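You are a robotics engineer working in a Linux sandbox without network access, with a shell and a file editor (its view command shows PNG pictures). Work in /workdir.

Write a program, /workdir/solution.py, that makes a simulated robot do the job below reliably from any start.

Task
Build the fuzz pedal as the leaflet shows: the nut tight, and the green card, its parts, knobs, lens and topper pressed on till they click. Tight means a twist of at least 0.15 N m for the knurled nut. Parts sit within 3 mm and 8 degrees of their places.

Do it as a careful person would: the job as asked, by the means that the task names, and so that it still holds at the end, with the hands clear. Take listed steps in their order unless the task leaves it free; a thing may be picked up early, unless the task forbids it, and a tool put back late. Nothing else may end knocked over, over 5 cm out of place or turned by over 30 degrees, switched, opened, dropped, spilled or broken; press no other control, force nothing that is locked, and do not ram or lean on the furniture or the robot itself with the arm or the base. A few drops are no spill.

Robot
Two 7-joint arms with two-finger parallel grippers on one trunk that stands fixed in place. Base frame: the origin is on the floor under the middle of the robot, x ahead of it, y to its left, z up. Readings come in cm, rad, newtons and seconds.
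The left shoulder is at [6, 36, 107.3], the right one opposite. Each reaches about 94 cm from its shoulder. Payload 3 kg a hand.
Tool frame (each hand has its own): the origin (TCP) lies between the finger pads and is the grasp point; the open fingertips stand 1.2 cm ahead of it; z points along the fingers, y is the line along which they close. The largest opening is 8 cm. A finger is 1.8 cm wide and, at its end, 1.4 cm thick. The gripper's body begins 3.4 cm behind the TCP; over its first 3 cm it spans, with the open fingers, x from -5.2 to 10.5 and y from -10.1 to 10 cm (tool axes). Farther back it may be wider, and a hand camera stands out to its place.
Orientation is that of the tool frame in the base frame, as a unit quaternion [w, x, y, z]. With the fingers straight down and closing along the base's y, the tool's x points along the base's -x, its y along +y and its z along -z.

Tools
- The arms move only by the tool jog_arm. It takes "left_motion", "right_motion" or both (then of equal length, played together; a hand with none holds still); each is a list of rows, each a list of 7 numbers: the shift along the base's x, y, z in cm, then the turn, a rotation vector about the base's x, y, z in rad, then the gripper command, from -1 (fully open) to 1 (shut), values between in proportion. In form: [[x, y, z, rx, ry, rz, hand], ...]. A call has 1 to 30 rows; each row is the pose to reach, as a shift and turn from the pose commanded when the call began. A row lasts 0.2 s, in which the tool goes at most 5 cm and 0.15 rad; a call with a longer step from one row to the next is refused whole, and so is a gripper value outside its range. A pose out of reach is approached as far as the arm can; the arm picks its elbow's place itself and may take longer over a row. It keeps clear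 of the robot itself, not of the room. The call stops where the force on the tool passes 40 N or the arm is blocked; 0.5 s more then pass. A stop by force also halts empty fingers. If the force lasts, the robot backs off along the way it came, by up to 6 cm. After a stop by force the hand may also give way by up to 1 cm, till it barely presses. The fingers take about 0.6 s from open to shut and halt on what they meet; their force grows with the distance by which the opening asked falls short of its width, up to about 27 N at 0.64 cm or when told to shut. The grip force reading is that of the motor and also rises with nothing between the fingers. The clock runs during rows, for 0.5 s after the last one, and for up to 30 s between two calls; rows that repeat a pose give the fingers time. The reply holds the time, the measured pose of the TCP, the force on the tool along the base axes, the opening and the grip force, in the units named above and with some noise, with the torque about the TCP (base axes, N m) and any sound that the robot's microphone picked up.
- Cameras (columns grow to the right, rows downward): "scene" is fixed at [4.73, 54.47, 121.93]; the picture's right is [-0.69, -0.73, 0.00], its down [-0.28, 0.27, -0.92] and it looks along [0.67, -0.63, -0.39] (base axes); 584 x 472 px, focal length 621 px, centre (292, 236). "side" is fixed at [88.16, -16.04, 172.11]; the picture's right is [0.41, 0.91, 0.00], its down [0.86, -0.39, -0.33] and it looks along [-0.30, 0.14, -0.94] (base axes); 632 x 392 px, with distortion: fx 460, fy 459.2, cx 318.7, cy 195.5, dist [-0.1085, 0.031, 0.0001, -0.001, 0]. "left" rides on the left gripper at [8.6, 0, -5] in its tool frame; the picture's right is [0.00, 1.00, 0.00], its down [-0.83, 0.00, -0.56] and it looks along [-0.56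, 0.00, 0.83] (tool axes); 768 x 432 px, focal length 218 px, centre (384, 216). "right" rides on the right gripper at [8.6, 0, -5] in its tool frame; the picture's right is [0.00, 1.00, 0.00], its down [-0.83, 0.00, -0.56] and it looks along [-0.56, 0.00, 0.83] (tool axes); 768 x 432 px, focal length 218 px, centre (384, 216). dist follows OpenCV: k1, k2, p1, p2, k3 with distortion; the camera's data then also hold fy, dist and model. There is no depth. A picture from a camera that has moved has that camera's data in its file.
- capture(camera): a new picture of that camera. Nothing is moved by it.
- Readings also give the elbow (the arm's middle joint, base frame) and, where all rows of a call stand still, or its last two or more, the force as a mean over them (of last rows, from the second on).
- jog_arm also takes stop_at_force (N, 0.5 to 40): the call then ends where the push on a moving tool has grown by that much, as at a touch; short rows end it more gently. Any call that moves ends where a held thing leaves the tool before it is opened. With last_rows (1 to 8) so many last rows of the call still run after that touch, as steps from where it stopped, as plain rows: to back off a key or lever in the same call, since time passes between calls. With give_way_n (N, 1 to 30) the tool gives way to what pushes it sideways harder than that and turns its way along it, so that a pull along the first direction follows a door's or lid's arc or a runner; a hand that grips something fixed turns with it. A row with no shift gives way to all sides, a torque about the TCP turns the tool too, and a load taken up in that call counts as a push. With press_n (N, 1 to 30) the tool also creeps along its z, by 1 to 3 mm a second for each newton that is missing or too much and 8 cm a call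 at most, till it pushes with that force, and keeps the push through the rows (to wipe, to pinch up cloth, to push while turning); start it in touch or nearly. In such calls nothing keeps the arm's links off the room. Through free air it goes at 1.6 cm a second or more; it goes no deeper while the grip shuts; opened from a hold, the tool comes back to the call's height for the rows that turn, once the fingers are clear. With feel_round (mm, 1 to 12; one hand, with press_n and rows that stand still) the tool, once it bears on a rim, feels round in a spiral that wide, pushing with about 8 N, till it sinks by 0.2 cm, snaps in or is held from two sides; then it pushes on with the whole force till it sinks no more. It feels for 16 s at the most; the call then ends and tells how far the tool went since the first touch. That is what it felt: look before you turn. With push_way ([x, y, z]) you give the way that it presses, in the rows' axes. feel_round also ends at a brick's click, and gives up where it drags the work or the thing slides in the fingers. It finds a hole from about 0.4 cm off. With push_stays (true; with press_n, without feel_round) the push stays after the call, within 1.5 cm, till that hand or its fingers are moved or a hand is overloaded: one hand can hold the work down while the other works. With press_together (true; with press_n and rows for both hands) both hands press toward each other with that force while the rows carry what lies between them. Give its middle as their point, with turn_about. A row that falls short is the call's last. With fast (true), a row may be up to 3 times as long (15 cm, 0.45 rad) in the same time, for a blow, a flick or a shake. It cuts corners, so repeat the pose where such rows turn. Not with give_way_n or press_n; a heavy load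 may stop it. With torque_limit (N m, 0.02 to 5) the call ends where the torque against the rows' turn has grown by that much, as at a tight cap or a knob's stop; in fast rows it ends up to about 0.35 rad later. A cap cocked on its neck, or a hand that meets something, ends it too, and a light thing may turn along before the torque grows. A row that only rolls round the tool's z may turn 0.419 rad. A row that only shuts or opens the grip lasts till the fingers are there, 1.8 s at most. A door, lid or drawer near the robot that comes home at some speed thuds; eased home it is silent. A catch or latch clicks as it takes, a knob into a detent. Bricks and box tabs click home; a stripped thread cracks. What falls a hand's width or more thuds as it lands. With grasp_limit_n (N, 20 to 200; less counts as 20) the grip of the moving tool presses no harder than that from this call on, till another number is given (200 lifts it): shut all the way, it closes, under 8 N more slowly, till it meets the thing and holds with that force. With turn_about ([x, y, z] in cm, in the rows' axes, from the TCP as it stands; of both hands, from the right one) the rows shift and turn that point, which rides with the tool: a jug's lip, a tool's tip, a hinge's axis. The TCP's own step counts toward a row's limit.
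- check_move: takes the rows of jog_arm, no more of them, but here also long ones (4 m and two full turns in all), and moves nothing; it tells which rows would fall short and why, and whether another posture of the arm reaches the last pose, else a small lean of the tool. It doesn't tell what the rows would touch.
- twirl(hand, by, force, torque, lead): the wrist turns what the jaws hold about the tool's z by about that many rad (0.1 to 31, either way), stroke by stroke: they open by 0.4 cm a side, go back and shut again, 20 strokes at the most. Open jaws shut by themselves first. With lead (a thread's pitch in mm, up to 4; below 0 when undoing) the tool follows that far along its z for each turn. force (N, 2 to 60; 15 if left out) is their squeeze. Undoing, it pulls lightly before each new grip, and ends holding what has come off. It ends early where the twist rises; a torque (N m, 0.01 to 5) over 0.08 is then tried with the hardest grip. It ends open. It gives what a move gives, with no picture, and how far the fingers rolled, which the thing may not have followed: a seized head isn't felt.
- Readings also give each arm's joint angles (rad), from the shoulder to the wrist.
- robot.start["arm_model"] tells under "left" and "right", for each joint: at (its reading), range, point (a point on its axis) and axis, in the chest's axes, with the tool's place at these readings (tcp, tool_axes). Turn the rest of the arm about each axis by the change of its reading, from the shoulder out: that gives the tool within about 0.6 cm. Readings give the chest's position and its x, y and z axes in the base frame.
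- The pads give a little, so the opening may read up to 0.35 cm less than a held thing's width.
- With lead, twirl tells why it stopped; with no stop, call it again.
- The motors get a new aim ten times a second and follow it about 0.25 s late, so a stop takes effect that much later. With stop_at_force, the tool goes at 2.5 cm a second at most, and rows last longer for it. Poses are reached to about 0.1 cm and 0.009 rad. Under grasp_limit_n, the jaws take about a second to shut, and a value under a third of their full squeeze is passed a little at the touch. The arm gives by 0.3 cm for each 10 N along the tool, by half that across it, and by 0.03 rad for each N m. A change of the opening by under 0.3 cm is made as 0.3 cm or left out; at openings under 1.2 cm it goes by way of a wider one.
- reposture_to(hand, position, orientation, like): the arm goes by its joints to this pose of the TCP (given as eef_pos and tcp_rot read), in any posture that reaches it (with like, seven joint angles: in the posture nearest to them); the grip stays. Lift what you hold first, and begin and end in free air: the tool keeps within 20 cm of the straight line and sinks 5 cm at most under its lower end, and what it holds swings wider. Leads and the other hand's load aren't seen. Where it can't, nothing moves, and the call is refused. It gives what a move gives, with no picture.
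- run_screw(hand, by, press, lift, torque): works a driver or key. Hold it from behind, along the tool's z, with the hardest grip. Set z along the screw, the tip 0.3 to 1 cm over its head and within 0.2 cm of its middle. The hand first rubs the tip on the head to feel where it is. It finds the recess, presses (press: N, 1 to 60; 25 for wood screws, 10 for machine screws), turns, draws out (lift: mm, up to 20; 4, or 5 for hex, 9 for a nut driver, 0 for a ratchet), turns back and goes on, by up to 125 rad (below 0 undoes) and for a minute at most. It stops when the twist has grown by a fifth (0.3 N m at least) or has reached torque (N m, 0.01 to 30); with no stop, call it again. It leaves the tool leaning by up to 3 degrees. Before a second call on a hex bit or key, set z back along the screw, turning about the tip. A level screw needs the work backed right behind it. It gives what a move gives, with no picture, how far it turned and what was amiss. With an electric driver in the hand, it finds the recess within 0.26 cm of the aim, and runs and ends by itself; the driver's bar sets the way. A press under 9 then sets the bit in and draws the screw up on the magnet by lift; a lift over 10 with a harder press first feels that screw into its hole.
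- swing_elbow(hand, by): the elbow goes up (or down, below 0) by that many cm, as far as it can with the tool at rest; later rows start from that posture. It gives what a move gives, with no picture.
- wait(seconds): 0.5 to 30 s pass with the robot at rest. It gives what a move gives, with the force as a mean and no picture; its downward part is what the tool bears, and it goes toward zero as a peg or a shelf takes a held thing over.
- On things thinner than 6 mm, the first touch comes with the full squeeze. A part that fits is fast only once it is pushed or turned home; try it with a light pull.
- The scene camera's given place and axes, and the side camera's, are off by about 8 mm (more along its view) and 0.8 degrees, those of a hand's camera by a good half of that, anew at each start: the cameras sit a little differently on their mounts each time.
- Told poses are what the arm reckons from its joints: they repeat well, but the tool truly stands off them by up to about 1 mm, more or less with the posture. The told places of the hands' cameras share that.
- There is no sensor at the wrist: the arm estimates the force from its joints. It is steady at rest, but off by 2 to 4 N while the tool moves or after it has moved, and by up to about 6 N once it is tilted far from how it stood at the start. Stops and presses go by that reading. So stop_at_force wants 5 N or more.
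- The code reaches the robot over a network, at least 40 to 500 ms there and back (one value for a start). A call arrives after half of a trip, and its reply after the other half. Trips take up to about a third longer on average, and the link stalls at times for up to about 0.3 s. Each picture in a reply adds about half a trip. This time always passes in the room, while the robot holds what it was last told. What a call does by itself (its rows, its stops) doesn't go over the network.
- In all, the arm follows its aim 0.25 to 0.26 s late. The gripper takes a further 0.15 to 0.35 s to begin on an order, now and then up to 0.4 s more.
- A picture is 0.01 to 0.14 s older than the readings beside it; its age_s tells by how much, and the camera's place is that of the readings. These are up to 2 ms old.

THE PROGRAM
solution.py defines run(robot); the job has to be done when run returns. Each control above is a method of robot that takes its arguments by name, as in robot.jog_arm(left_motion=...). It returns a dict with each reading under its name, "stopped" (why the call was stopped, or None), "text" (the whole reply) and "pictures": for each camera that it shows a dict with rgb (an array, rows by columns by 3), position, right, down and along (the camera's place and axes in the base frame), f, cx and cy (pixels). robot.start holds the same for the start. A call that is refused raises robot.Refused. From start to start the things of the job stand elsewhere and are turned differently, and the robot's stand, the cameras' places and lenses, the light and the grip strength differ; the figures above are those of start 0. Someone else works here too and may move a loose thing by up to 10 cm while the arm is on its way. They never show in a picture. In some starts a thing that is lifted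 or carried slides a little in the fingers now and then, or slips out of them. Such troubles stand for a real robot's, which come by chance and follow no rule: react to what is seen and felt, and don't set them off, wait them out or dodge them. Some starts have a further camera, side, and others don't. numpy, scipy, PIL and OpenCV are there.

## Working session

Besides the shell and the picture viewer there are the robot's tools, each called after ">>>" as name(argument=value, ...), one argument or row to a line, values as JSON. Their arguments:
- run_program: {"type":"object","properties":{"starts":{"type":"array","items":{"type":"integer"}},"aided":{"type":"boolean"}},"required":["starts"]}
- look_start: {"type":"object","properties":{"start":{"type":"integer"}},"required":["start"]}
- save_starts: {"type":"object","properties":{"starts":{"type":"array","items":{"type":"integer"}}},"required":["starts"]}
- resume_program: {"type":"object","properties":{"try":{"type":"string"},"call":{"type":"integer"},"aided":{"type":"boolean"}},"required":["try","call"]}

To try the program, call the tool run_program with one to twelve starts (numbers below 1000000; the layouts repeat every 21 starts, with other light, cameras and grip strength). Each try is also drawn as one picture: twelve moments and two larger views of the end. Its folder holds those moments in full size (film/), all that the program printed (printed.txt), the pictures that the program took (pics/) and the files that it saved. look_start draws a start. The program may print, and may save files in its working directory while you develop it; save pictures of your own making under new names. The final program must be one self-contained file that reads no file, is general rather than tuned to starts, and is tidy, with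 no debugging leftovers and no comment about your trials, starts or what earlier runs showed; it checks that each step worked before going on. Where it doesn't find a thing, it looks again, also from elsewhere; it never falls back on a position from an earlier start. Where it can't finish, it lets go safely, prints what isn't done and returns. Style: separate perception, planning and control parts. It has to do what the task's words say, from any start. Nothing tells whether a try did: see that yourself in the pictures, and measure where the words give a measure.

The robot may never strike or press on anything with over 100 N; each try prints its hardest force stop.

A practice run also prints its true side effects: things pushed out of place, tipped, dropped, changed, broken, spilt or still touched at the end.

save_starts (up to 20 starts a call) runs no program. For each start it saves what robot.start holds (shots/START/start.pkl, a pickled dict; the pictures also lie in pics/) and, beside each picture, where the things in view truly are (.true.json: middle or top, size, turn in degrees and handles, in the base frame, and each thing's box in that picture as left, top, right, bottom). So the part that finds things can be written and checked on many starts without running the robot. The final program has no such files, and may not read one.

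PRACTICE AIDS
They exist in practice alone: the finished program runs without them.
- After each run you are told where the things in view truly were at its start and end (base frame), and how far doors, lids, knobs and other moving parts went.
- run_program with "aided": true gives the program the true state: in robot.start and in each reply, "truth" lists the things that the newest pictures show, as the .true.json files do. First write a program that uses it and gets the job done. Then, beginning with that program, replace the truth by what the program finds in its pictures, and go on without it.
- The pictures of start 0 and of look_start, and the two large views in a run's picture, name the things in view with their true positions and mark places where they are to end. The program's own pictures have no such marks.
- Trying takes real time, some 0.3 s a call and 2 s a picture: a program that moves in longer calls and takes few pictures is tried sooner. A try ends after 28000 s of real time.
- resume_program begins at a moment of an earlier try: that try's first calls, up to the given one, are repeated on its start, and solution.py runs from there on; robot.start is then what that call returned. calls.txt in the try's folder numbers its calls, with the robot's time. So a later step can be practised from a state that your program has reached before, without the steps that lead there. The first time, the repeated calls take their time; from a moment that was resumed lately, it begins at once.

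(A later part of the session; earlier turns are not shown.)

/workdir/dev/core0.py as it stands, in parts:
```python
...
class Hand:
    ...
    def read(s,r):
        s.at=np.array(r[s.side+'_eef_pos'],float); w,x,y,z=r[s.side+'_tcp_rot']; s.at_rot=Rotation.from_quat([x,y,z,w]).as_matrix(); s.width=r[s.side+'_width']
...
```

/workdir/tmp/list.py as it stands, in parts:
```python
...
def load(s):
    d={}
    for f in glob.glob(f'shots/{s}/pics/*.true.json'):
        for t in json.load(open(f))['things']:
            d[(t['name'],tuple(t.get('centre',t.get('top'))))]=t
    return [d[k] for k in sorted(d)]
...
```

>>> run_program(
  starts=[42,43,44,47,48,51,54,55,56,57,58,59],
  aided=true,
)

```text
start 42: the program ran to its end; ended at 151 s after 109 calls; force stops 0; side effects: none; picture: runs/018_start42/film.png
truly, at the start (base frame, cm): pedal battery middle [72.4, 21.3, 76.9], turned 8.0 degrees; board spacer middle [75.3, 13.0, 75.9], turned -28.0 degrees; board spacer middle [58.9, 27.6, 75.9], turned 53.0 degrees; board spacer middle [75.7, 26.8, 75.5], turned -73.0 degrees; board spacer middle [62.7, 29.9, 75.9], turned -2.0 degrees; pedal cover middle [63.2, 3.1, 77.8], turned 87.0 degrees; switch washer middle [70.0, -28.5, 77.0], turned -90.0 degrees; pedal circuit card middle [64.2, 12.2, 78.8], turned -90.0 degrees; chip middle [72.0, -31.8, 76.4], turned 117.0 degrees; film capacitor middle [67.8, -34.7, 76.4], turned 66.0 degrees; film capacitor middle [53.9, -24.8, 76.4], turned -163.0 degrees; knurled nut middle [56.3, -38.2, 76.4], turned 90.0 degrees; pedal knob middle [73.8, -36.5, 76.7], turned 92.0 degrees; pedal knob middle [64.2, -22.0, 76.7], turned -90.0 degrees; pedal knob middle [52.4, -31.7, 75.9], turned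 -92.0 degrees; lamp lens middle [61.4, -37.0, 76.5], turned -15.0 degrees
truly, at the end (base frame, cm): pedal battery middle [72.4, 21.3, 76.9], turned 8.0 degrees; board spacer middle [75.3, 13.0, 75.9], turned -28.0 degrees; board spacer middle [58.9, 27.6, 75.9], turned 53.0 degrees; board spacer middle [75.7, 26.8, 75.5], turned -73.0 degrees; board spacer middle [62.7, 29.9, 75.9], turned -2.0 degrees; pedal cover middle [63.2, 3.1, 77.8], turned 87.0 degrees; switch washer middle [70.0, -28.5, 77.0], turned -90.0 degrees; pedal circuit card middle [64.2, 12.2, 78.8], turned -90.0 degrees; chip middle [72.0, -31.8, 76.4], turned 117.0 degrees; film capacitor middle [67.8, -34.7, 76.4], turned 66.0 degrees; film capacitor middle [53.9, -24.8, 76.4], turned -163.0 degrees; knurled nut middle [56.3, -38.2, 76.4], turned 90.0 degrees; pedal knob middle [73.8, -36.5, 76.7], turned 92.0 degrees; pedal knob middle [64.2, -22.0, 76.7], turned -90.0 degrees; pedal knob middle [52.4, -31.7, 75.9], turned -92.0 degrees; lamp lens middle [61.4, -37.0, 76.5], turned -15.0 degrees
52

start 43: the program ran to its end; ended at 187 s after 109 calls; force stops 0; side effects: none; picture: runs/018_start43/film.png
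truly, at the start (base frame, cm): pedal battery middle [71.1, 18.6, 76.9], turned -95.0 degrees; board spacer middle [53.1, 9.2, 75.9], turned -169.0 degrees; board spacer middle [54.9, 18.6, 76.9], turned 160.0 degrees; board spacer middle [73.1, 11.2, 76.9], turned -137.0 degrees; board spacer middle [57.1, 27.0, 75.9], turned 142.0 degrees; pedal cover middle [62.2, -4.3, 77.8], turned -90.0 degrees; switch washer middle [70.0, -33.5, 77.0], turned -90.0 degrees; pedal circuit card middle [64.2, 7.2, 78.8], turned -90.0 degrees; chip middle [53.8, -30.0, 76.4], turned -46.0 degrees; film capacitor middle [64.4, -20.5, 76.6], turned -90.0 degrees; film capacitor middle [76.0, -25.9, 75.6], turned 7.0 degrees; knurled nut middle [58.3, -44.2, 76.4], turned 13.0 degrees; pedal knob middle [57.3, -36.0, 76.7], turned 53.0 degrees; pedal knob middle [52.3, -39.3, 75.7], turned 28.0 degrees; pedal knob middle [52.3, -19.9, 75.7], turned -121.0 degrees; lamp lens middle [64.7, -43.5, 76.5], turned 122.0 degrees
truly, at the end (base frame, cm): pedal battery middle [71.1, 18.6, 76.9], turned -95.0 degrees; board spacer middle [53.1, 9.2, 75.9], turned -169.0 degrees; board spacer middle [54.9, 18.6, 76.9], turned 160.0 degrees; board spacer middle [73.1, 11.2, 76.9], turned -137.0 degrees; board spacer middle [57.1, 27.0, 75.9], turned 142.0 degrees; pedal cover middle [62.2, -4.3, 77.8], turned -90.0 degrees; switch washer middle [70.0, -33.5, 77.0], turned -90.0 degrees; pedal circuit card middle [64.2, 7.2, 78.8], turned -90.0 degrees; chip middle [53.8, -30.0, 76.4], turned -46.0 degrees; film capacitor middle [64.4, -20.5, 76.6], turned -90.0 degrees; film capacitor middle [76.0, -25.9, 75.6], turned 7.0 degrees; knurled nut middle [58.3, -44.2, 76.4], turned 13.0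 degrees; pedal knob middle [57.6, -36.5, 76.7], turned 58.0 degrees; pedal knob middle [52.3, -39.3, 75.7], turned 28.0 degrees; pedal knob middle [52.3, -19.9, 75.7], turned -121.0 degrees; lamp lens middle [64.7, -43.5, 76.5], turned 123.0 degrees
52

start 44: the program ran to its end; ended at 161 s after 109 calls; force stops 0; side effects: none; picture: runs/018_start44/film.png
truly, at the start (base frame, cm): pedal battery middle [62.6, 30.5, 76.9], turned -147.0 degrees; board spacer middle [58.2, 23.2, 76.9], turned -163.0 degrees; board spacer middle [65.4, 15.4, 75.9], turned 17.0 degrees; board spacer middle [44.2, 32.0, 75.9], turned -14.0 degrees; board spacer middle [47.5, 30.4, 76.9], turned 28.0 degrees; pedal cover middle [54.2, 8.8, 77.8], turned -90.0 degrees; switch washer middle [60.0, -23.5, 77.0], turned -90.0 degrees; pedal circuit card middle [54.2, 17.2, 78.8], turned -90.0 degrees; chip middle [64.3, -26.6, 76.4], turned 51.0 degrees; film capacitor middle [62.7, -30.4, 76.4], turned 158.0 degrees; film capacitor middle [57.5, -32.1, 76.4], turned 166.0 degrees; knurled nut middle [52.2, -28.4, 76.4], turned 71.0 degrees; pedal knob middle [60.0, -17.0, 76.7], turned -90.0 degrees; pedal knob middle [42.6, -15.5, 75.7], turned -20.0 degrees; pedal knob middle [41.6, -12.6, 75.9], turned -78.0 degrees; lamp lens middle [65.8, -12.1, 75.6], turned -92.0 degrees
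truly, at the end (base frame, cm): pedal battery middle [62.6, 30.5, 76.9], turned -147.0 degrees; board spacer middle [58.2, 23.2, 76.9], turned -163.0 degrees; board spacer middle [65.4, 15.4, 75.9], turned 17.0 degrees; board spacer middle [44.2, 32.0, 75.9], turned -14.0 degrees; board spacer middle [47.5, 30.4, 76.9], turned 28.0 degrees; pedal cover middle [54.2, 8.8, 77.8], turned -90.0 degrees; switch washer middle [60.0, -23.5, 77.0], turned -90.0 degrees; pedal circuit card middle [54.2, 17.2, 78.8], turned -90.0 degrees; chip middle [64.3, -26.6, 76.4], turned 51.0 degrees; film capacitor middle [62.7, -30.4, 76.4], turned 158.0 degrees; film capacitor middle [57.5, -32.1, 76.4], turned 166.0 degrees; knurled nut middle [52.2, -28.4, 76.4], turned 71.0 degrees; pedal knob middle [60.0, -17.0, 76.7], turned -90.0 degrees; pedal knob middle [42.6, -15.5, 75.7], turned -20.0 degrees; pedal knob middle [41.6, -12.6, 75.9], turned -78.0 degrees; lamp lens middle [65.8, -12.1, 75.6], turned -92.0 degrees
52

start 47: the program ran to its end; ended at 189 s after 109 calls; force stops 0; side effects: none; picture: runs/018_start47/film.png
truly, at the start (base frame, cm): pedal battery middle [59.8, 31.5, 76.9], turned 132.0 degrees; board spacer middle [81.7, 20.4, 75.9], turned 123.0 degrees; board spacer middle [59.2, 38.7, 75.9], turned 8.0 degrees; board spacer middle [78.0, 17.8, 76.9], turned 7.0 degrees; board spacer middle [79.7, 38.9, 75.9], turned 42.0 degrees; pedal cover middle [69.2, 13.8, 77.8], turned -90.0 degrees; switch washer middle [75.0, -18.5, 77.0], turned -90.0 degrees; pedal circuit card middle [69.2, 22.2, 78.8], turned -90.0 degrees; chip middle [75.4, -5.5, 77.0], turned -90.0 degrees; film capacitor middle [71.2, -27.9, 76.4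], turned 79.0 degrees; film capacitor middle [56.4, -9.0, 75.4], turned -52.0 degrees; knurled nut middle [57.7, -21.0, 75.9], turned -65.0 degrees; pedal knob middle [75.4, -25.2, 76.7], turned 121.0 degrees; pedal knob middle [67.8, -24.1, 76.7], turned 57.0 degrees; pedal knob middle [76.4, -29.1, 76.7], turned 118.0 degrees; lamp lens middle [60.5, -26.9, 76.5], turned 49.0 degrees
truly, at the end (base frame, cm): board spacer middle [81.7, 20.4, 75.9], turned 123.0 degrees; board spacer middle [78.0, 17.8, 76.9], turned 7.0 degrees; board spacer middle [79.7, 38.9, 75.9], turned 42.0 degrees; pedal cover middle [69.2, 13.8, 77.8], turned -90.0 degrees; switch washer middle [75.0, -18.5, 77.0], turned -90.0 degrees; pedal circuit card middle [69.2, 22.2, 78.8], turned -90.0 degrees; chip middle [75.4, -5.5, 77.0], turned -90.0 degrees; film capacitor middle [71.2, -27.9, 76.4], turned 79.0 degrees; film capacitor middle [56.4, -9.0, 75.4], turned -52.0 degrees; knurled nut middle [57.7, -21.0, 75.9], turned -65.0 degrees; pedal knob middle [75.4, -25.2, 76.7], turned 121.0 degrees; pedal knob middle [67.8, -24.1, 76.7], turned 57.0 degrees; pedal knob middle [76.4, -29.1, 76.7], turned 118.0 degrees; lamp lens middle [60.5, -26.9, 76.5], turned 49.0 degrees; switch topper middle [62.5, -23.6, 76.5], turned -180.0 degrees
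52

start 48: the program ran to its end; ended at 151 s after 109 calls; force stops 0; side effects: none; picture: runs/018_start48/film.png
truly, at the start (base frame, cm): pedal battery middle [53.0, 34.6, 76.9], turned -85.0 degrees; board spacer middle [65.8, 21.3, 75.9], turned -32.0 degrees; board spacer middle [55.3, 39.4, 75.9], turned 24.0 degrees; board spacer middle [66.0, 28.2, 75.9], turned -68.0 degrees; board spacer middle [63.9, 36.9, 75.9], turned 79.0 degrees; pedal cover middle [50.3, 10.8, 77.8], turned -93.0 degrees; switch washer middle [60.0, -18.5, 77.0], turned -90.0 degrees; pedal circuit card middle [54.2, 22.2, 78.8], turned -90.0 degrees; chip middle [64.2, 3.2, 76.4], turned 58.0 degrees; film capacitor middle [65.8, -17.9, 75.6], turned 0.0 degrees; film capacitor middle [48.4, -5.5, 76.6], turned -90.0 degrees; knurled nut middle [42.9, -23.7, 76.0], turned -176.0 degrees; pedal knob middle [58.9, -25.6, 76.7], turned -83.0 degrees; pedal knob middle [42.7, -16.8, 75.9], turned -109.0 degrees; pedal knob middle [50.1, -28.3, 76.7], turned -43.0 degrees; lamp lens middle [63.8, -21.8, 76.5], turned 75.0 degrees
truly, at the end (base frame, cm): pedal battery middle [53.0, 34.6, 76.9], turned -85.0 degrees; board spacer middle [65.8, 21.3, 75.9], turned -32.0 degrees; board spacer middle [55.3, 39.4, 75.9], turned 24.0 degrees; board spacer middle [66.0, 28.2, 75.9], turned -68.0 degrees; board spacer middle [63.9, 36.9, 75.9], turned 79.0 degrees; pedal cover middle [50.3, 10.8, 77.8], turned -93.0 degrees; switch washer middle [60.0, -18.5, 77.0], turned -90.0 degrees; pedal circuit card middle [54.2, 22.2, 78.8], turned -90.0 degrees; chip middle [64.2, 3.2, 76.4], turned 58.0 degrees; film capacitor middle [65.8, -17.9, 75.6],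 turned 0.0 degrees; film capacitor middle [48.4, -5.5, 76.6], turned -90.0 degrees; knurled nut middle [42.9, -23.7, 76.0], turned -176.0 degrees; pedal knob middle [58.9, -25.6, 76.7], turned -83.0 degrees; pedal knob middle [42.7, -16.8, 75.9], turned -109.0 degrees; pedal knob middle [50.1, -28.3, 76.7], turned -43.0 degrees; lamp lens middle [63.8, -21.8, 76.5], turned 75.0 degrees
52

start 51: the program ran to its end; ended at 152 s after 109 calls; force stops 0; side effects: none; picture: runs/018_start51/film.png
truly, at the start (base frame, cm): pedal battery middle [75.1, 18.5, 76.8], turned -46.0 degrees; board spacer middle [75.3, 13.4, 75.9], turned -81.0 degrees; board spacer middle [65.9, 27.1, 75.9], turned -120.0 degrees; board spacer middle [65.0, 19.9, 76.9], turned -180.0 degrees; board spacer middle [60.4, 31.3, 75.9], turned -131.0 degrees; pedal cover middle [58.7, 1.4, 77.8], turned 95.0 degrees; switch washer middle [70.0, -28.5, 77.0], turned -90.0 degrees; pedal circuit card middle [64.2, 12.2, 78.8], turned -90.0 degrees; chip middle [53.9, -7.2, 76.4], turned 169.0 degrees; film capacitor middle [76.3, -31.4, 75.6], turned 12.0 degrees; film capacitor middle [58.4, -15.5, 76.6], turned -90.0 degrees; knurled nut middle [66.8, -34.6, 76.4], turned 129.0 degrees; pedal knob middle [54.3, -34.2, 76.7], turned -2.0 degrees; pedal knob middle [64.2, -22.0, 76.7], turned -90.0 degrees; pedal knob middle [53.8, -17.5, 76.7], turned -179.0 degrees; lamp lens middle [72.6, -32.0, 76.5], turned 179.0 degrees
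truly, at the end (base frame, cm): pedal battery middle [75.1, 18.5, 76.8], turned -46.0 degrees; board spacer middle [75.3, 13.4, 75.9], turned -81.0 degrees; board spacer middle [65.9, 27.1, 75.9], turned -120.0 degrees; board spacer middle [65.0, 19.9, 76.9], turned -180.0 degrees; board spacer middle [60.4, 31.3, 75.9], turned -131.0 degrees; pedal cover middle [58.7, 1.4, 77.8], turned 95.0 degrees; switch washer middle [70.0, -28.5, 77.0], turned -90.0 degrees; pedal circuit card middle [64.2, 12.2, 78.8], turned -90.0 degrees; chip middle [53.9, -7.2, 76.4], turned 169.0 degrees; film capacitor middle [76.3, -31.4, 75.6], turned 12.0 degrees; film capacitor middle [58.4, -15.5, 76.6], turned -90.0 degrees; knurled nut middle [66.8, -34.6, 76.4], turned 129.0 degrees; pedal knob middle [54.3, -34.2, 76.7], turned -2.0 degrees; pedal knob middle [64.2, -22.0, 76.7], turned -90.0 degrees; pedal knob middle [53.8, -17.5, 76.7], turned -179.0 degrees; lamp lens middle [72.6, -32.0, 76.5], turned 179.0 degrees
52

start 54: the program ran to its end; ended at 190 s after 109 calls; force stops 0; side effects: none; picture: runs/018_start54/film.png
truly, at the start (base frame, cm): pedal battery middle [59.9, 44.7, 75.9], turned 23.0 degrees; board spacer middle [59.3, 26.8, 76.9], turned 146.0 degrees; board spacer middle [68.5, 37.5, 76.9], turned -74.0 degrees; board spacer middle [72.0, 32.2, 76.9], turned 170.0 degrees; board spacer middle [82.2, 28.7, 75.9], turned 55.0 degrees; pedal cover middle [69.2, 18.8, 77.8], turned -90.0 degrees; switch washer middle [75.0, -13.5, 77.0], turned -90.0 degrees; pedal circuit card middle [69.2, 27.2, 78.8], turned -90.0 degrees; chip middle [59.0, -1.9, 76.4], turned -48.0 degrees; film capacitor middle [81.5, -5.8,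 75.9], turned 18.0 degrees; film capacitor middle [59.4, -9.4, 76.4], turned -1.0 degrees; knurled nut middle [71.9, -19.6, 76.4], turned -149.0 degrees; pedal knob middle [62.8, -23.4, 76.7], turned -115.0 degrees; pedal knob middle [63.8, -19.4, 76.7], turned 80.0 degrees; pedal knob middle [63.4, -7.0, 76.7], turned -90.0 degrees; lamp lens middle [57.5, 6.3, 75.5], turned -83.0 degrees
truly, at the end (base frame, cm): pedal battery middle [59.9, 44.7, 75.9], turned 23.0 degrees; board spacer middle [59.3, 26.8, 76.9], turned 146.0 degrees; board spacer middle [68.5, 37.5, 76.9], turned -74.0 degrees; board spacer middle [72.0, 32.2, 76.9], turned 170.0 degrees; board spacer middle [82.2, 28.7, 75.9], turned 55.0 degrees; pedal cover middle [69.2, 18.8, 77.8], turned -90.0 degrees; switch washer middle [75.0, -13.5, 77.0], turned -90.0 degrees; pedal circuit card middle [69.2, 27.2, 78.8], turned -90.0 degrees; chip middle [59.0, -1.9, 76.4], turned -48.0 degrees; film capacitor middle [81.5, -5.8, 75.9], turned 18.0 degrees; film capacitor middle [59.4, -9.4, 76.4], turned -1.0 degrees; knurled nut middle [71.9, -19.6, 76.4], turned -149.0 degrees; pedal knob middle [62.8, -23.4, 76.7], turned -115.0 degrees; pedal knob middle [63.8, -19.4, 76.7], turned 80.0 degrees; pedal knob middle [63.4, -7.0, 76.7], turned -90.0 degrees; lamp lens middle [57.5, 6.3, 75.5], turned -83.0 degrees
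52

start 55: the program ran to its end; ended at 184 s after 109 calls; force stops 0; side effects: none; picture: runs/018_start55/film.png
truly, at the start (base frame, cm): pedal battery middle [65.6, 27.8, 76.3], turned 76.0 degrees; board spacer middle [70.3, 16.9, 76.9], turned 28.0 degrees; board spacer middle [82.7, 22.9, 75.9], turned 24.0 degrees; board spacer middle [71.0, 26.9, 75.9], turned -111.0 degrees; board spacer middle [76.8, 25.4, 76.9], turned -10.0 degrees; pedal cover middle [69.2, 3.8, 77.8], turned -90.0 degrees; switch washer middle [75.0, -28.5, 77.0], turned -90.0 degrees; pedal circuit card middle [69.2, 12.2, 78.8], turned -90.0 degrees; chip middle [66.4, -32.3, 76.4], turned 46.0 degrees; film capacitor middle [79.0, -34.2, 76.4], turned -78.0 degrees; film capacitor middle [56.6, -9.7, 75.6], turned 128.0 degrees; knurled nut middle [72.8, -39.1, 76.4], turned 176.0 degrees; pedal knob middle [67.6, -37.7, 76.7], turned -98.0 degrees; pedal knob middle [57.9, -31.7, 75.9], turned -92.0 degrees; pedal knob middle [61.1, -37.6, 76.7], turned -45.0 degrees; lamp lens middle [57.8, -27.0, 75.5], turned -5.0 degrees
truly, at the end (base frame, cm): pedal battery middle [65.6, 27.8, 76.3], turned 76.0 degrees; board spacer middle [70.3, 16.9, 76.9], turned 28.0 degrees; board spacer middle [82.7, 22.9, 75.9], turned 24.0 degrees; board spacer middle [71.0, 26.9, 75.9], turned -111.0 degrees; board spacer middle [76.8, 25.4, 76.9], turned -10.0 degrees; pedal cover middle [69.2, 3.8, 77.8], turned -90.0 degrees; switch washer middle [75.0, -28.5, 77.0], turned -90.0 degrees; pedal circuit card middle [69.2, 12.2, 78.8], turned -90.0 degrees; chip middle [66.4, -32.3, 76.4], turned 46.0 degrees; film capacitor middle [79.0, -34.2, 76.4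], turned -78.0 degrees; film capacitor middle [56.6, -9.7, 75.6], turned 128.0 degrees; knurled nut middle [72.8, -39.1, 76.4], turned 176.0 degrees; pedal knob middle [67.6, -37.7, 76.7], turned -98.0 degrees; pedal knob middle [57.9, -31.7, 75.9], turned -92.0 degrees; pedal knob middle [61.2, -37.6, 76.7], turned -36.0 degrees; lamp lens middle [57.8, -27.0, 75.5], turned -5.0 degrees
52

start 56: the program ran to its end; ended at 154 s after 109 calls; force stops 0; side effects: none; picture: runs/018_start56/film.png
truly, at the start (base frame, cm): pedal battery middle [52.7, 34.5, 75.9], turned -135.0 degrees; board spacer middle [63.0, 23.0, 75.9], turned -171.0 degrees; board spacer middle [58.4, 21.3, 76.9], turned 161.0 degrees; board spacer middle [40.9, 31.9, 75.9], turned -157.0 degrees; board spacer middle [58.3, 12.8, 76.9], turned 25.0 degrees; pedal cover middle [49.2, 8.8, 77.8], turned -90.0 degrees; switch washer middle [55.0, -23.5, 77.0], turned -90.0 degrees; pedal circuit card middle [49.2, 17.2, 78.8], turned -90.0 degrees; chip middle [55.4, -10.5, 77.0], turned -90.0 degrees; film capacitor middle [54.2, -32.4, 76.4], turned -26.0 degrees; film capacitor middle [38.1, -12.3, 76.0], turned 165.0 degrees; knurled nut middle [49.2, -32.4, 76.4], turned 124.0 degrees; pedal knob middle [55.0, -17.0, 76.7], turned -90.0 degrees; pedal knob middle [37.5, -25.6, 75.7], turned 179.0 degrees; pedal knob middle [37.4, -21.4, 75.7], turned -6.0 degrees; lamp lens middle [36.9, -29.8, 75.6], turned 76.0 degrees
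truly, at the end (base frame, cm): pedal battery middle [52.7, 34.5, 75.9], turned -135.0 degrees; board spacer middle [63.0, 23.0, 75.9], turned -171.0 degrees; board spacer middle [58.4, 21.3, 76.9], turned 161.0 degrees; board spacer middle [40.9, 31.9, 75.9], turned -157.0 degrees; board spacer middle [58.3, 12.8, 76.9], turned 25.0 degrees; pedal cover middle [49.2, 8.8, 77.8], turned -90.0 degrees; switch washer middle [55.0, -23.5, 77.0], turned -90.0 degrees; pedal circuit card middle [49.2, 17.2, 78.8], turned -90.0 degrees; chip middle [55.4, -10.5, 77.0], turned -90.0 degrees; film capacitor middle [54.2, -32.4, 76.4], turned -26.0 degrees; film capacitor middle [38.1, -12.3, 76.0], turned 165.0 degrees; knurled nut middle [49.2, -32.4, 76.4], turned 124.0 degrees; pedal knob middle [55.0, -17.0, 76.7], turned -90.0 degrees; pedal knob middle [37.5, -25.6, 75.7], turned 179.0 degrees; pedal knob middle [37.4, -21.4, 75.7], turned -6.0 degrees; lamp lens middle [36.9, -29.8, 75.6], turned 76.0 degrees
52

start 57: the program ran to its end; ended at 179 s after 109 calls; force stops 1, the hardest at 40 N; side effects: none; picture: runs/018_start57/film.png
truly, at the start (base frame, cm): pedal battery middle [44.0, 11.7, 76.9], turned -99.0 degrees; board spacer middle [53.6, 17.9, 76.9], turned 20.0 degrees; board spacer middle [66.6, 20.1, 75.9], turned 68.0 degrees; board spacer middle [54.7, 32.7, 75.9], turned -57.0 degrees; board spacer middle [62.0, 25.0, 76.9], turned 154.0 degrees; pedal cover middle [54.2, 3.8, 77.8], turned -90.0 degrees; switch washer middle [60.0, -28.5, 77.0], turned -90.0 degrees; pedal circuit card middle [54.2, 12.2, 78.8], turned -90.0 degrees; chip middle [67.5, -24.0, 75.4], turned -168.0 degrees; film capacitor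 middle [56.8, -35.4, 76.4], turned 98.0 degrees; film capacitor middle [42.6, -27.3, 75.4], turned -33.0 degrees; knurled nut middle [42.7, -20.1, 75.9], turned -33.0 degrees; pedal knob middle [50.8, -30.7, 76.7], turned 173.0 degrees; pedal knob middle [64.3, -7.4, 76.7], turned 85.0 degrees; pedal knob middle [63.3, -38.3, 76.7], turned -71.0 degrees; lamp lens middle [42.4, -35.6, 75.5], turned -76.0 degrees
truly, at the end (base frame, cm): pedal battery middle [44.0, 11.7, 76.9], turned -99.0 degrees; board spacer middle [53.6, 17.9, 76.9], turned 20.0 degrees; board spacer middle [66.6, 20.1, 75.9], turned 68.0 degrees; board spacer middle [54.7, 32.7, 75.9], turned -57.0 degrees; board spacer middle [62.0, 25.0, 76.9], turned 154.0 degrees; pedal cover middle [54.2, 3.8, 77.8], turned -90.0 degrees; switch washer middle [60.0, -28.5, 77.0], turned -90.0 degrees; pedal circuit card middle [54.2, 12.2, 78.8], turned -90.0 degrees; chip middle [67.5, -24.0, 75.4], turned -168.0 degrees; film capacitor middle [56.8, -35.4, 76.4], turned 98.0 degrees; film capacitor middle [42.6, -27.3, 75.4], turned -33.0 degrees; knurled nut middle [42.7, -20.1, 75.9], turned -33.0 degrees; pedal knob middle [50.8, -30.7, 76.7], turned 173.0 degrees; pedal knob middle [64.3, -7.4, 76.7], turned 85.0 degrees; pedal knob middle [63.3, -38.3, 76.7], turned -71.0 degrees; lamp lens middle [42.4, -35.6, 75.5], turned -76.0 degrees
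STOP stopped in row 13 (right hand): the force on the tool passed its limit at 40 N (the readings are from after the stop); the commanded pose is now the measured one [ 71.37125582 -24.          78.66016366   0.          20.        ]
52

start 58: the program ran to its end; ended at 159 s after 109 calls; force stops 1, the hardest at 40 N; side effects: none; picture: runs/018_start58/film.png
truly, at the start (base frame, cm): pedal battery middle [51.3, 44.9, 75.9], turned 172.0 degrees; board spacer middle [59.3, 32.6, 76.9], turned -119.0 degrees; board spacer middle [61.4, 35.2, 75.9], turned 173.0 degrees; board spacer middle [58.7, 28.3, 76.9], turned -68.0 degrees; board spacer middle [62.0, 39.4, 75.5], turned 95.0 degrees; pedal cover middle [43.0, 18.8, 77.8], turned -93.0 degrees; switch washer middle [55.0, -13.5, 77.0], turned -90.0 degrees; pedal circuit card middle [49.2, 27.2, 78.8], turned -90.0 degrees; chip middle [58.8, 8.6, 76.4], turned -107.0 degrees; film capacitor middle [49.4, -0.5, 76.6], turned -90.0 degrees; film capacitor middle [37.8, 6.5, 75.4], turned -176.0 degrees; knurled nut middle [52.6, -18.1, 76.4], turned 71.0 degrees; pedal knob middle [42.7, -21.9, 76.7], turned 15.0 degrees; pedal knob middle [50.1, -24.4, 76.7], turned -100.0 degrees; pedal knob middle [36.5, -10.2, 75.9], turned 92.0 degrees; lamp lens middle [38.0, -16.7, 75.5], turned -94.0 degrees
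truly, at the end (base frame, cm): pedal battery middle [51.3, 44.9, 75.9], turned 172.0 degrees; board spacer middle [59.3, 32.6, 76.9], turned -119.0 degrees; board spacer middle [61.4, 35.2, 75.9], turned 173.0 degrees; board spacer middle [58.7, 28.3, 76.9], turned -68.0 degrees; board spacer middle [62.0, 39.4, 75.5], turned 95.0 degrees; pedal cover middle [43.0, 18.8, 77.8], turned -93.0 degrees; switch washer middle [55.0, -13.5, 77.0], turned -90.0 degrees; pedal circuit card middle [49.2, 27.2, 78.8], turned -90.0 degrees; chip middle [58.8, 8.6, 76.4], turned -107.0 degrees; film capacitor middle [49.4, -0.5, 76.6], turned -90.0 degrees; film capacitor middle [37.8, 6.5, 75.4], turned -176.0 degrees; knurled nut middle [52.6, -18.1, 76.4], turned 71.0 degrees; pedal knob middle [42.7, -21.9, 76.7], turned 14.0 degrees; pedal knob middle [50.1, -24.4, 76.7], turned -100.0 degrees; pedal knob middle [36.5, -10.2, 75.9], turned 92.0 degrees; lamp lens middle [38.0, -16.7, 75.5], turned -94.0 degrees
STOP stopped in row 14 (right hand): the force on the tool passed its limit at 40 N (the readings are from after the stop); the commanded pose is now the measured one [ 41.87125582 -16.7         78.66016366   0.          20.        ]
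52

start 59: the program ran to its end; ended at 145 s after 109 calls; force stops 0; side effects: none; picture: runs/018_start59/film.png
truly, at the start (base frame, cm): pedal battery middle [64.6, 24.0, 76.9], turned 10.0 degrees; board spacer middle [74.7, 32.6, 75.9], turned -169.0 degrees; board spacer middle [76.7, 12.8, 75.9], turned -1.0 degrees; board spacer middle [68.9, 31.9, 75.9], turned -86.0 degrees; board spacer middle [72.2, 21.5, 76.9], turned -128.0 degrees; pedal cover middle [64.2, 8.8, 77.8], turned -90.0 degrees; switch washer middle [70.0, -23.5, 77.0], turned -90.0 degrees; pedal circuit card middle [64.2, 17.2, 78.8], turned -90.0 degrees; chip middle [76.7, -15.9, 75.4], turned 7.0 degrees; film capacitor middle [70.4, -28.0, 76.4], turned -24.0 degrees; film capacitor middle [60.5, -34.9, 76.4], turned -85.0 degrees; knurled nut middle [53.1, -19.6, 76.1], turned 148.0 degrees; pedal knob middle [54.7, -31.5, 76.7], turned 68.0 degrees; pedal knob middle [51.7, -3.8, 75.9], turned 99.0 degrees; pedal knob middle [73.6, -34.1, 76.7], turned -149.0 degrees; lamp lens middle [61.4, -27.5, 76.5], turned 17.0 degrees
truly, at the end (base frame, cm): pedal battery middle [64.6, 24.0, 76.9], turned 10.0 degrees; board spacer middle [74.7, 32.6, 75.9], turned -169.0 degrees; board spacer middle [76.7, 12.8, 75.9], turned -1.0 degrees; board spacer middle [68.9, 31.9, 75.9], turned -86.0 degrees; board spacer middle [72.2, 21.5, 76.9], turned -128.0 degrees; pedal cover middle [64.2, 8.8, 77.8], turned -90.0 degrees; switch washer middle [70.0, -23.5, 77.0], turned -90.0 degrees; pedal circuit card middle [64.2, 17.2, 78.8], turned -90.0 degrees; chip middle [76.7, -15.9, 75.4], turned 7.0 degrees; film capacitor middle [70.4, -28.0, 76.4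], turned -24.0 degrees; film capacitor middle [60.5, -34.9, 76.4], turned -85.0 degrees; knurled nut middle [53.1, -19.6, 76.1], turned 148.0 degrees; pedal knob middle [54.7, -31.5, 76.7], turned 68.0 degrees; pedal knob middle [51.7, -3.8, 75.9], turned 99.0 degrees; pedal knob middle [73.6, -34.1, 76.7], turned -149.0 degrees; lamp lens middle [61.4, -27.5, 76.5], turned 17.0 degrees
52
```

```bash
cd /workdir
cat > src/10_geometry.py <<'E'
# ---------------------------------------------------------------------------
# Geometry (cm and radians; the hand's yaw and pitch are in degrees)
# ---------------------------------------------------------------------------

X, Y, Z = np.eye(3)


def turn(vector):
    return Rotation.from_rotvec(vector).as_matrix()


def spin(degrees, axis=Z):
    return turn(np.radians(degrees) * np.asarray(axis, float))


def unit(v):
    return v / np.linalg.norm(v, axis=-1, keepdims=True)


def heading(v):
    return np.degrees(np.arctan2(v[1], v[0]))


def wrap(degrees, period=360):
    return (degrees + period / 2) % period - period / 2


def angle_between(a, b):
    return np.degrees(np.arccos(np.clip(np.dot(unit(a), unit(b)), -1, 1)))


def tool_axes(yaw, pitch=0.0):
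    """Fingers down and closing level; a positive pitch swings the fingertips toward the camera's back."""
    return spin(yaw) @ spin(pitch, Y) @ np.diag([-1.0, 1.0, -1.0])


class Pose:
    """A rigid frame. Calling it takes points from that frame to the outer one."""

    def __init__(self, pos=(0, 0, 0), rot=np.eye(3)):
        self.pos, self.rot = np.array(pos, float), rot

    def __call__(self, points):
        return np.asarray(points, float) @ self.rot.T + self.pos

    def __matmul__(self, other):
        return Pose(self(other.pos), self.rot @ other.rot)

    def local(self, points):
        return (np.asarray(points, float) - self.pos) @ self.rot

    def inverse(self):
        return Pose(-self.pos @ self.rot, self.rot.T)

    def shifted(self, by):
        return Pose(self.pos + by, self.rot)

    @property
    def yaw(self):
        return heading(self.rot[:, 0])

    @property
    def tilt(self):
        return angle_between(self.rot[:, 2], Z)


def rectangle(length, width, x=0.0, y=0.0):
    return np.array([[1, 1], [-1, 1], [-1, -1], [1, -1]]) * [length / 2, width / 2] + [x, y]


def circle(diameter, x=0.0, y=0.0, sides=20):
    a = np.arange(sides) * 2 * np.pi / sides
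    return np.column_stack([np.cos(a), np.sin(a)]) * diameter / 2 + [x, y]


def lifted(outline, z):
    return np.column_stack([outline, np.full(len(outline), z)])


class Shape:
    """A thing's model: convex prisms, which block the view and the hand, and samples along its edges."""

    def __init__(self, spacing=0.25):
        self.spacing = spacing
        self.corners, self.planes = [], []
        self.samples = np.zeros((0, 13))  # point, tangent, both faces' normals, seen only as an outline

    def line(self, a, b, face=Z, other=None, smooth=False):
        a, b = np.array(a, float), np.array(b, float)
        n = max(1, int(round(np.linalg.norm(b - a) / self.spacing)))
        points = a + np.outer((np.arange(n) + 0.5) / n, b - a)
        rest = np.concatenate([unit(b - a), face, face if other is None else other, [smooth]])
        self.samples = np.vstack([self.samples, np.column_stack([points, np.tile(rest, (n, 1))])])
        return self

    def mark(self, outline, z, face=Z):
        """A flat figure, such as a hole's rim or a printed patch."""
        points = lifted(outline, z)
        for a, b in zip(points, np.roll(points, -1, 0)):
            self.line(a, b, face)
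        return self

    def prism(self, outline, z0, z1, edges="top sides foot"):
        low, high = lifted(outline, z0), lifted(outline, z1)
        walls = unit(np.cross(np.roll(low, -1, 0) - low, Z))
        normals = np.vstack([walls, Z, -Z])
        self.corners.append(np.vstack([low, high]))
        self.planes.append(np.column_stack([normals, np.append((walls * low).sum(1), [z1, -z0])]))
        for i in range(len(low)):
            j = (i + 1) % len(low)
            if "top" in edges:
                self.line(high[i], high[j], Z, walls[i])
            if "foot" in edges:
                self.line(low[i], low[j], -Z, walls[i])
            if "sides" in edges:
                self.line(low[i], high[i], walls[i - 1], walls[i], smooth=len(low) > 4)
        return self

    def facing(self, eye):
        """The samples turned toward an eye, and which of them lie on the outline."""
        s = self.samples
        toward = eye - s[:, :3]
        first, second = (s[:, 6:9] * toward).sum(1) > 0, (s[:, 9:12] * toward).sum(1) > 0
        outline = first != second
        keep = np.where(s[:, 12] > 0, outline, first | second)
        return s[keep], outline[keep]

    def hides(self, eye, points, margin=-0.02):
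        """Which points lie behind one of the prisms, seen from an eye."""
        hidden = np.zeros(len(points), bool)
        for planes in self.planes:
            room = planes[:, 3] + margin - planes[:, :3] @ eye
            rate = (points - eye) @ planes[:, :3].T
            t = room / np.where(np.abs(rate) < 1e-9, 1e-9, rate)
            enter = np.where(rate < 0, t, 0).max(1)
            leave = np.where(rate >= 0, t, 0.995).min(1)
            hidden |= enter < np.minimum(leave, 0.995)
        return hidden
E
cat > dev/fing.py <<'E'
import sys,glob,pickle,numpy as np,cv2
from scipy.spatial.transform import Rotation
from scipy.optimize import least_squares
exec(open('/workdir/src/10_geometry.py').read())
F=218.1
def mount():
    al=unit(np.array([-0.56,0,0.83])); return al
log,T,m=pickle.load(open('runs/018_start42/log.pkl','rb'))
for p in log[:3]+log[-3:]:
    R=np.column_stack([p['right'],p['down'],p['along']]); t=Pose(p['at'],p['at_rot'])
    print(t.local(p['position']).round(3),(t.rot.T@R).round(4).tolist(),p['f'],p['width'],p['age_s'] if 'age_s' in p else None,(p['at']-p['cmd']).round(3),p['position'])
E
python3 dev/fing.py
```

```text
[ 8.62  0.04 -5.11] [[0.0023, -0.8273, -0.5618], [1.0, 0.0029, -0.0003], [0.0019, -0.5618, 0.8273]] 218.1 7.99 0.033 [-0.02  0.02 -0.01] [ 41.36  18.06 109.1 ]
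[ 8.605  0.04  -5.122] [[0.0009, -0.8282, -0.5606], [1.0, 0.0022, -0.0015], [0.0026, -0.5606, 0.8282]] 218.1 7.99 0.029 [-0.031 -0.01  -0.07 ] [56.21 31.   93.05]
[ 8.593  0.03  -5.116] [[0.0008, -0.8279, -0.561], [1.0, 0.0021, -0.0016], [0.0024, -0.561, 0.8279]] 218.1 7.99 0.047 [-0.061 -0.03  -0.   ] [56.19 18.97 93.11]
[ 8.658e+00  6.000e-03 -4.986e+00] [[0.0029, -0.827, -0.5621], [1.0, 0.003, 0.0008], [0.001, -0.5621, 0.8271]] 218.1 4.49 0.031 [0.   0.01 0.06] [ 57.05 -29.5   85.54]
[ 8.628  0.045 -5.052] [[0.0012, -0.8284, -0.5601], [1.0, 0.0025, -0.0015], [0.0026, -0.5601, 0.8284]] 218.1 7.99 0.03 [-0.021  0.02  -0.03 ] [ 54.76 -33.22  87.32]
[ 8.649  0.043 -5.038] [[0.0008, -0.8275, -0.5614], [1.0, 0.0029, -0.0031], [0.0042, -0.5614, 0.8275]] 218.1 4.49 0.036 [0.02 0.03 0.08] [ 49.81 -28.97  85.61]
```

```bash
cd /workdir; cat > tmp/t.py <<'E'
import sys,glob,pickle,numpy as np,cv2
from scipy.spatial.transform import Rotation
exec(open('/workdir/src/10_geometry.py').read())
np.set_printoptions(suppress=True,precision=4,linewidth=150)
for side in ('left','right'):
    A=[]
    for s in range(40):
        d=pickle.load(open(f'shots/{s}/start.pkl','rb')); p=d['pictures'][side]
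        w,x,y,z=d[side+'_tcp_rot']; t=Pose(d[side+'_eef_pos'],Rotation.from_quat([x,y,z,w]).as_matrix())
        A.append([*t.local(p['position']),*(t.rot.T@p['along']),*(t.rot.T@p['right'])])
    A=np.array(A); print(side,A.mean(0),A.std(0))
print(p['along'],p['right'],d[side+'_tcp_rot'])
for f in sorted(glob.glob('runs/01[78]*/log.pkl'))[:5]:
    log,T,m=pickle.load(open(f,'rb'))
    for side in ('left','right'):
        A=np.array([[*Pose(p['at'],p['at_rot']).local(p['position']),*(p['at_rot'].T@p['along']),*(p['at_rot'].T@p['right'])] for p in log if p['side']==side])
        E=np.array([p['at']-p['cmd'] for p in log if p['side']==side])
        print(f[5:16],side,A.mean(0)[[0,1,2,3,4,6]],A.std(0)[[0,1,2,3,4,6]],np.median(E,0),E.std(0))
E
python3 tmp/t.py
```

```text
left [ 8.626   0.0005 -5.0918 -0.5626  0.0001  0.8268  0.      1.     -0.0001] [0.0306 0.0324 0.016  0.0007 0.0009 0.0005 0.001  0.     0.0009]
right [ 8.6303 -0.0082 -5.0211 -0.5625  0.0002  0.8268  0.0001  1.     -0.0001] [0.0533 0.0406 0.0338 0.0007 0.0009 0.0004 0.001  0.     0.001 ]
[ 0.564   0.0012 -0.8258] [0.0018 1.     0.0027] [0.001, 0.0, 1.0, 0.0]
017_start10 left [ 8.6189  0.0334 -5.1024 -0.5621 -0.0003  0.0003] [0.0278 0.0327 0.025  0.001  0.0008 0.0007] [-0.0213 -0.01   -0.02  ] [0.0244 0.0322 0.0347]
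017_start10 right [ 8.6211  0.0396 -5.0276 -0.5618 -0.0001  0.0002] [0.0281 0.0287 0.0145 0.0006 0.001  0.001 ] [-0.0113  0.0377  0.0198] [0.022  0.0278 0.0259]
017_start8/ left [ 8.6468 -0.0244 -5.0789 -0.5621 -0.0006 -0.001 ] [0.0303 0.028  0.0211 0.0007 0.001  0.0006] [0.006 0.02  0.   ] [0.0296 0.0254 0.032 ]
017_start8/ right [ 8.6133 -0.0341 -5.0346 -0.5618 -0.0008 -0.0011] [0.0341 0.0269 0.0205 0.001  0.001  0.0008] [0.01 0.02 0.01] [0.0284 0.0349 0.0447]
018_start42 left [ 8.6183  0.0207 -5.1046 -0.5618 -0.0007  0.0014] [0.0234 0.0208 0.0188 0.001  0.0013 0.0008] [-0.0313  0.0126 -0.01  ] [0.0271 0.0257 0.0353]
018_start42 right [ 8.6283  0.0356 -5.023  -0.5617 -0.0007  0.0013] [0.0309 0.0232 0.0212 0.0009 0.0014 0.0009] [0.0087 0.     0.0198] [0.0222 0.0273 0.0324]
018_start43 left [ 8.547   0.0002 -5.0059 -0.5628 -0.001  -0.0007] [0.0198 0.0234 0.0209 0.0008 0.0009 0.0007] [0.   0.01 0.01] [0.0265 0.0271 0.0223]
018_start43 right [ 8.6017  0.0268 -5.0356 -0.5628 -0.0013 -0.0012] [0.0249 0.0283 0.0177 0.001  0.001  0.0009] [ 0.0187  0.02   -0.01  ] [0.0223 0.025  0.0288]
018_start44 left [ 8.6171 -0.0203 -5.0889 -0.562  -0.0007 -0.0002] [0.023  0.0241 0.018  0.0007 0.0009 0.0006] [-0.03  0.02  0.01] [0.0338 0.0253 0.0282]
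018_start44 right [ 8.5947 -0.0164 -5.0394 -0.562  -0.0001 -0.    ] [0.028  0.0305 0.0186 0.0006 0.0009 0.0007] [-0.0013  0.02   -0.0002] [0.0322 0.0249 0.0406]
```

```bash
cd /workdir; cat > tmp/t.py <<'E'
import sys,glob,pickle,numpy as np,cv2
from scipy.spatial.transform import Rotation
exec(open('/workdir/src/10_geometry.py').read())
np.set_printoptions(suppress=True,precision=3,linewidth=170)
a=np.radians(34.2); M=np.column_stack([Y,[-np.cos(a),0,-np.sin(a)],[-np.sin(a),0,np.cos(a)]])
for f in sorted(glob.glob('runs/01[78]*/log.pkl'))[:5]:
    log,T,m=pickle.load(open(f,'rb'))
    for side in ('left','right'):
        P=[p for p in log if p['side']==side]
        C=[];W=[]
        for p in P:
            R=np.column_stack([p['right'],p['down'],p['along']])@M.T
            C.append(p['position']-R@[8.62,0,-5.05]); W.append(Rotation.from_matrix(R@p['at_rot'].T).as_rotvec())
        C=np.array(C); A=np.array([p['at'] for p in P]); D=np.array([p['cmd'] for p in P])
        print(f[5:16],side,'cam-cmd',(C-D).std(0),'at-cmd',(A-D).std(0),'cam-at',(C-A).std(0),(C-A).mean(0),'rot',np.array(W).std(0)*1e3)
print(np.hstack([C-A,C-D,np.array([[heading(-p['at_rot'][:,0])] for p in P])]))
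E
python3 tmp/t.py
```

```text
017_start10 left cam-cmd [0.025 0.03  0.031] at-cmd [0.024 0.032 0.035] cam-at [0.013 0.022 0.025] [0.015 0.042 0.052] rot [0.71  1.13  0.625]
017_start10 right cam-cmd [0.02  0.028 0.029] at-cmd [0.022 0.028 0.026] cam-at [0.014 0.015 0.013] [-0.011  0.051 -0.024] rot [0.806 0.853 1.005]
017_start8/ left cam-cmd [0.026 0.029 0.026] at-cmd [0.03  0.025 0.032] cam-at [0.022 0.015 0.017] [-0.028 -0.043  0.036] rot [0.977 0.829 0.555]
017_start8/ right cam-cmd [0.034 0.033 0.044] at-cmd [0.028 0.035 0.045] cam-at [0.015 0.015 0.021] [ 0.004 -0.057 -0.02 ] rot [0.796 1.123 0.796]
018_start42 left cam-cmd [0.023 0.028 0.032] at-cmd [0.027 0.026 0.035] cam-at [0.019 0.017 0.015] [0.016 0.024 0.051] rot [0.541 0.855 0.669]
018_start42 right cam-cmd [0.027 0.029 0.028] at-cmd [0.022 0.027 0.032] cam-at [0.024 0.014 0.018] [-0.027  0.042 -0.026] rot [0.649 0.943 0.792]
018_start43 left cam-cmd [0.035 0.039 0.025] at-cmd [0.026 0.027 0.022] cam-at [0.033 0.027 0.026] [ 0.06  -0.006 -0.053] rot [0.508 0.913 0.602]
018_start43 right cam-cmd [0.021 0.025 0.022] at-cmd [0.022 0.025 0.029] cam-at [0.015 0.022 0.015] [ 0.025  0.023 -0.011] rot [0.951 0.827 0.796]
018_start44 left cam-cmd [0.032 0.025 0.025] at-cmd [0.034 0.025 0.028] cam-at [0.014 0.017 0.016] [ 0.012 -0.034  0.038] rot [0.945 0.747 0.567]
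018_start44 right cam-cmd [0.03  0.024 0.04 ] at-cmd [0.032 0.025 0.041] cam-at [0.017 0.021 0.015] [ 0.035 -0.023 -0.018] rot [0.758 0.853 0.709]
[[  0.041  -0.087  -0.022   0.041   0.013  -0.062   0.229]
 [ -0.005  -0.035  -0.007   0.024  -0.015  -0.037  -0.24 ]
 [  0.027  -0.024  -0.045   0.026  -0.004  -0.045  -0.24 ]
 [  0.049   0.011  -0.004   0.027   0.001  -0.014  -0.261]
 [  0.039  -0.01   -0.002   0.028   0.01   -0.032  -0.24 ]
 [  0.009  -0.035  -0.013   0.008  -0.015  -0.023  -0.24 ]
 [  0.014   0.026  -0.037   0.022   0.046  -0.037  -0.24 ]
 [  0.054  -0.027   0.016   0.034   0.013  -0.004 -59.902]
 [  0.067  -0.026  -0.044   0.047  -0.026  -0.034  60.002]
 [  0.05   -0.034  -0.02    0.03    0.006  -0.04  119.999]
 [  0.054  -0.028  -0.029   0.044   0.012  -0.019 179.885]
 [  0.039  -0.03   -0.006  -0.013  -0.02   -0.006   0.163]
 [  0.017   0.004  -0.031   0.077   0.014  -0.021  60.1  ]
 [  0.039  -0.025  -0.018   0.038  -0.005   0.052   0.239]
 [  0.026  -0.041  -0.013  -0.034  -0.041  -0.023  -0.   ]
 [  0.047   0.001   0.001   0.046   0.011   0.01    0.12 ]
 [  0.03   -0.016  -0.018   0.08    0.024  -0.028   0.133]
 [  0.034  -0.012  -0.005   0.123   0.038  -0.006   0.12 ]
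 [  0.047   0.008  -0.017   0.067   0.018  -0.037 -60.002]
 [  0.02   -0.06   -0.01    0.039  -0.03   -0.      0.141]
 [  0.033  -0.018  -0.034   0.063   0.042  -0.004 -60.002]
 [  0.014  -0.034  -0.002   0.022  -0.024  -0.023  -0.141]
 [  0.048  -0.02   -0.022   0.038   0.      0.028  60.1  ]
 [  0.037  -0.015  -0.03    0.046  -0.045  -0.04    0.141]
 [  0.037  -0.016  -0.053   0.017  -0.016  -0.003  60.001]
 [  0.011  -0.036  -0.019   0.01   -0.016  -0.049   0.261]
 [  0.058  -0.045   0.002   0.048   0.005   0.032 -60.001]
 [  0.042  -0.028  -0.023   0.101   0.022   0.157  -0.06 ]
 [  0.012  -0.031  -0.027   0.062  -0.011  -0.027   0.087]
 [  0.024  -0.018  -0.012   0.053   0.002  -0.023  -0.24 ]
 [  0.058  -0.019  -0.      0.028   0.051   0.04  -29.907]]
```

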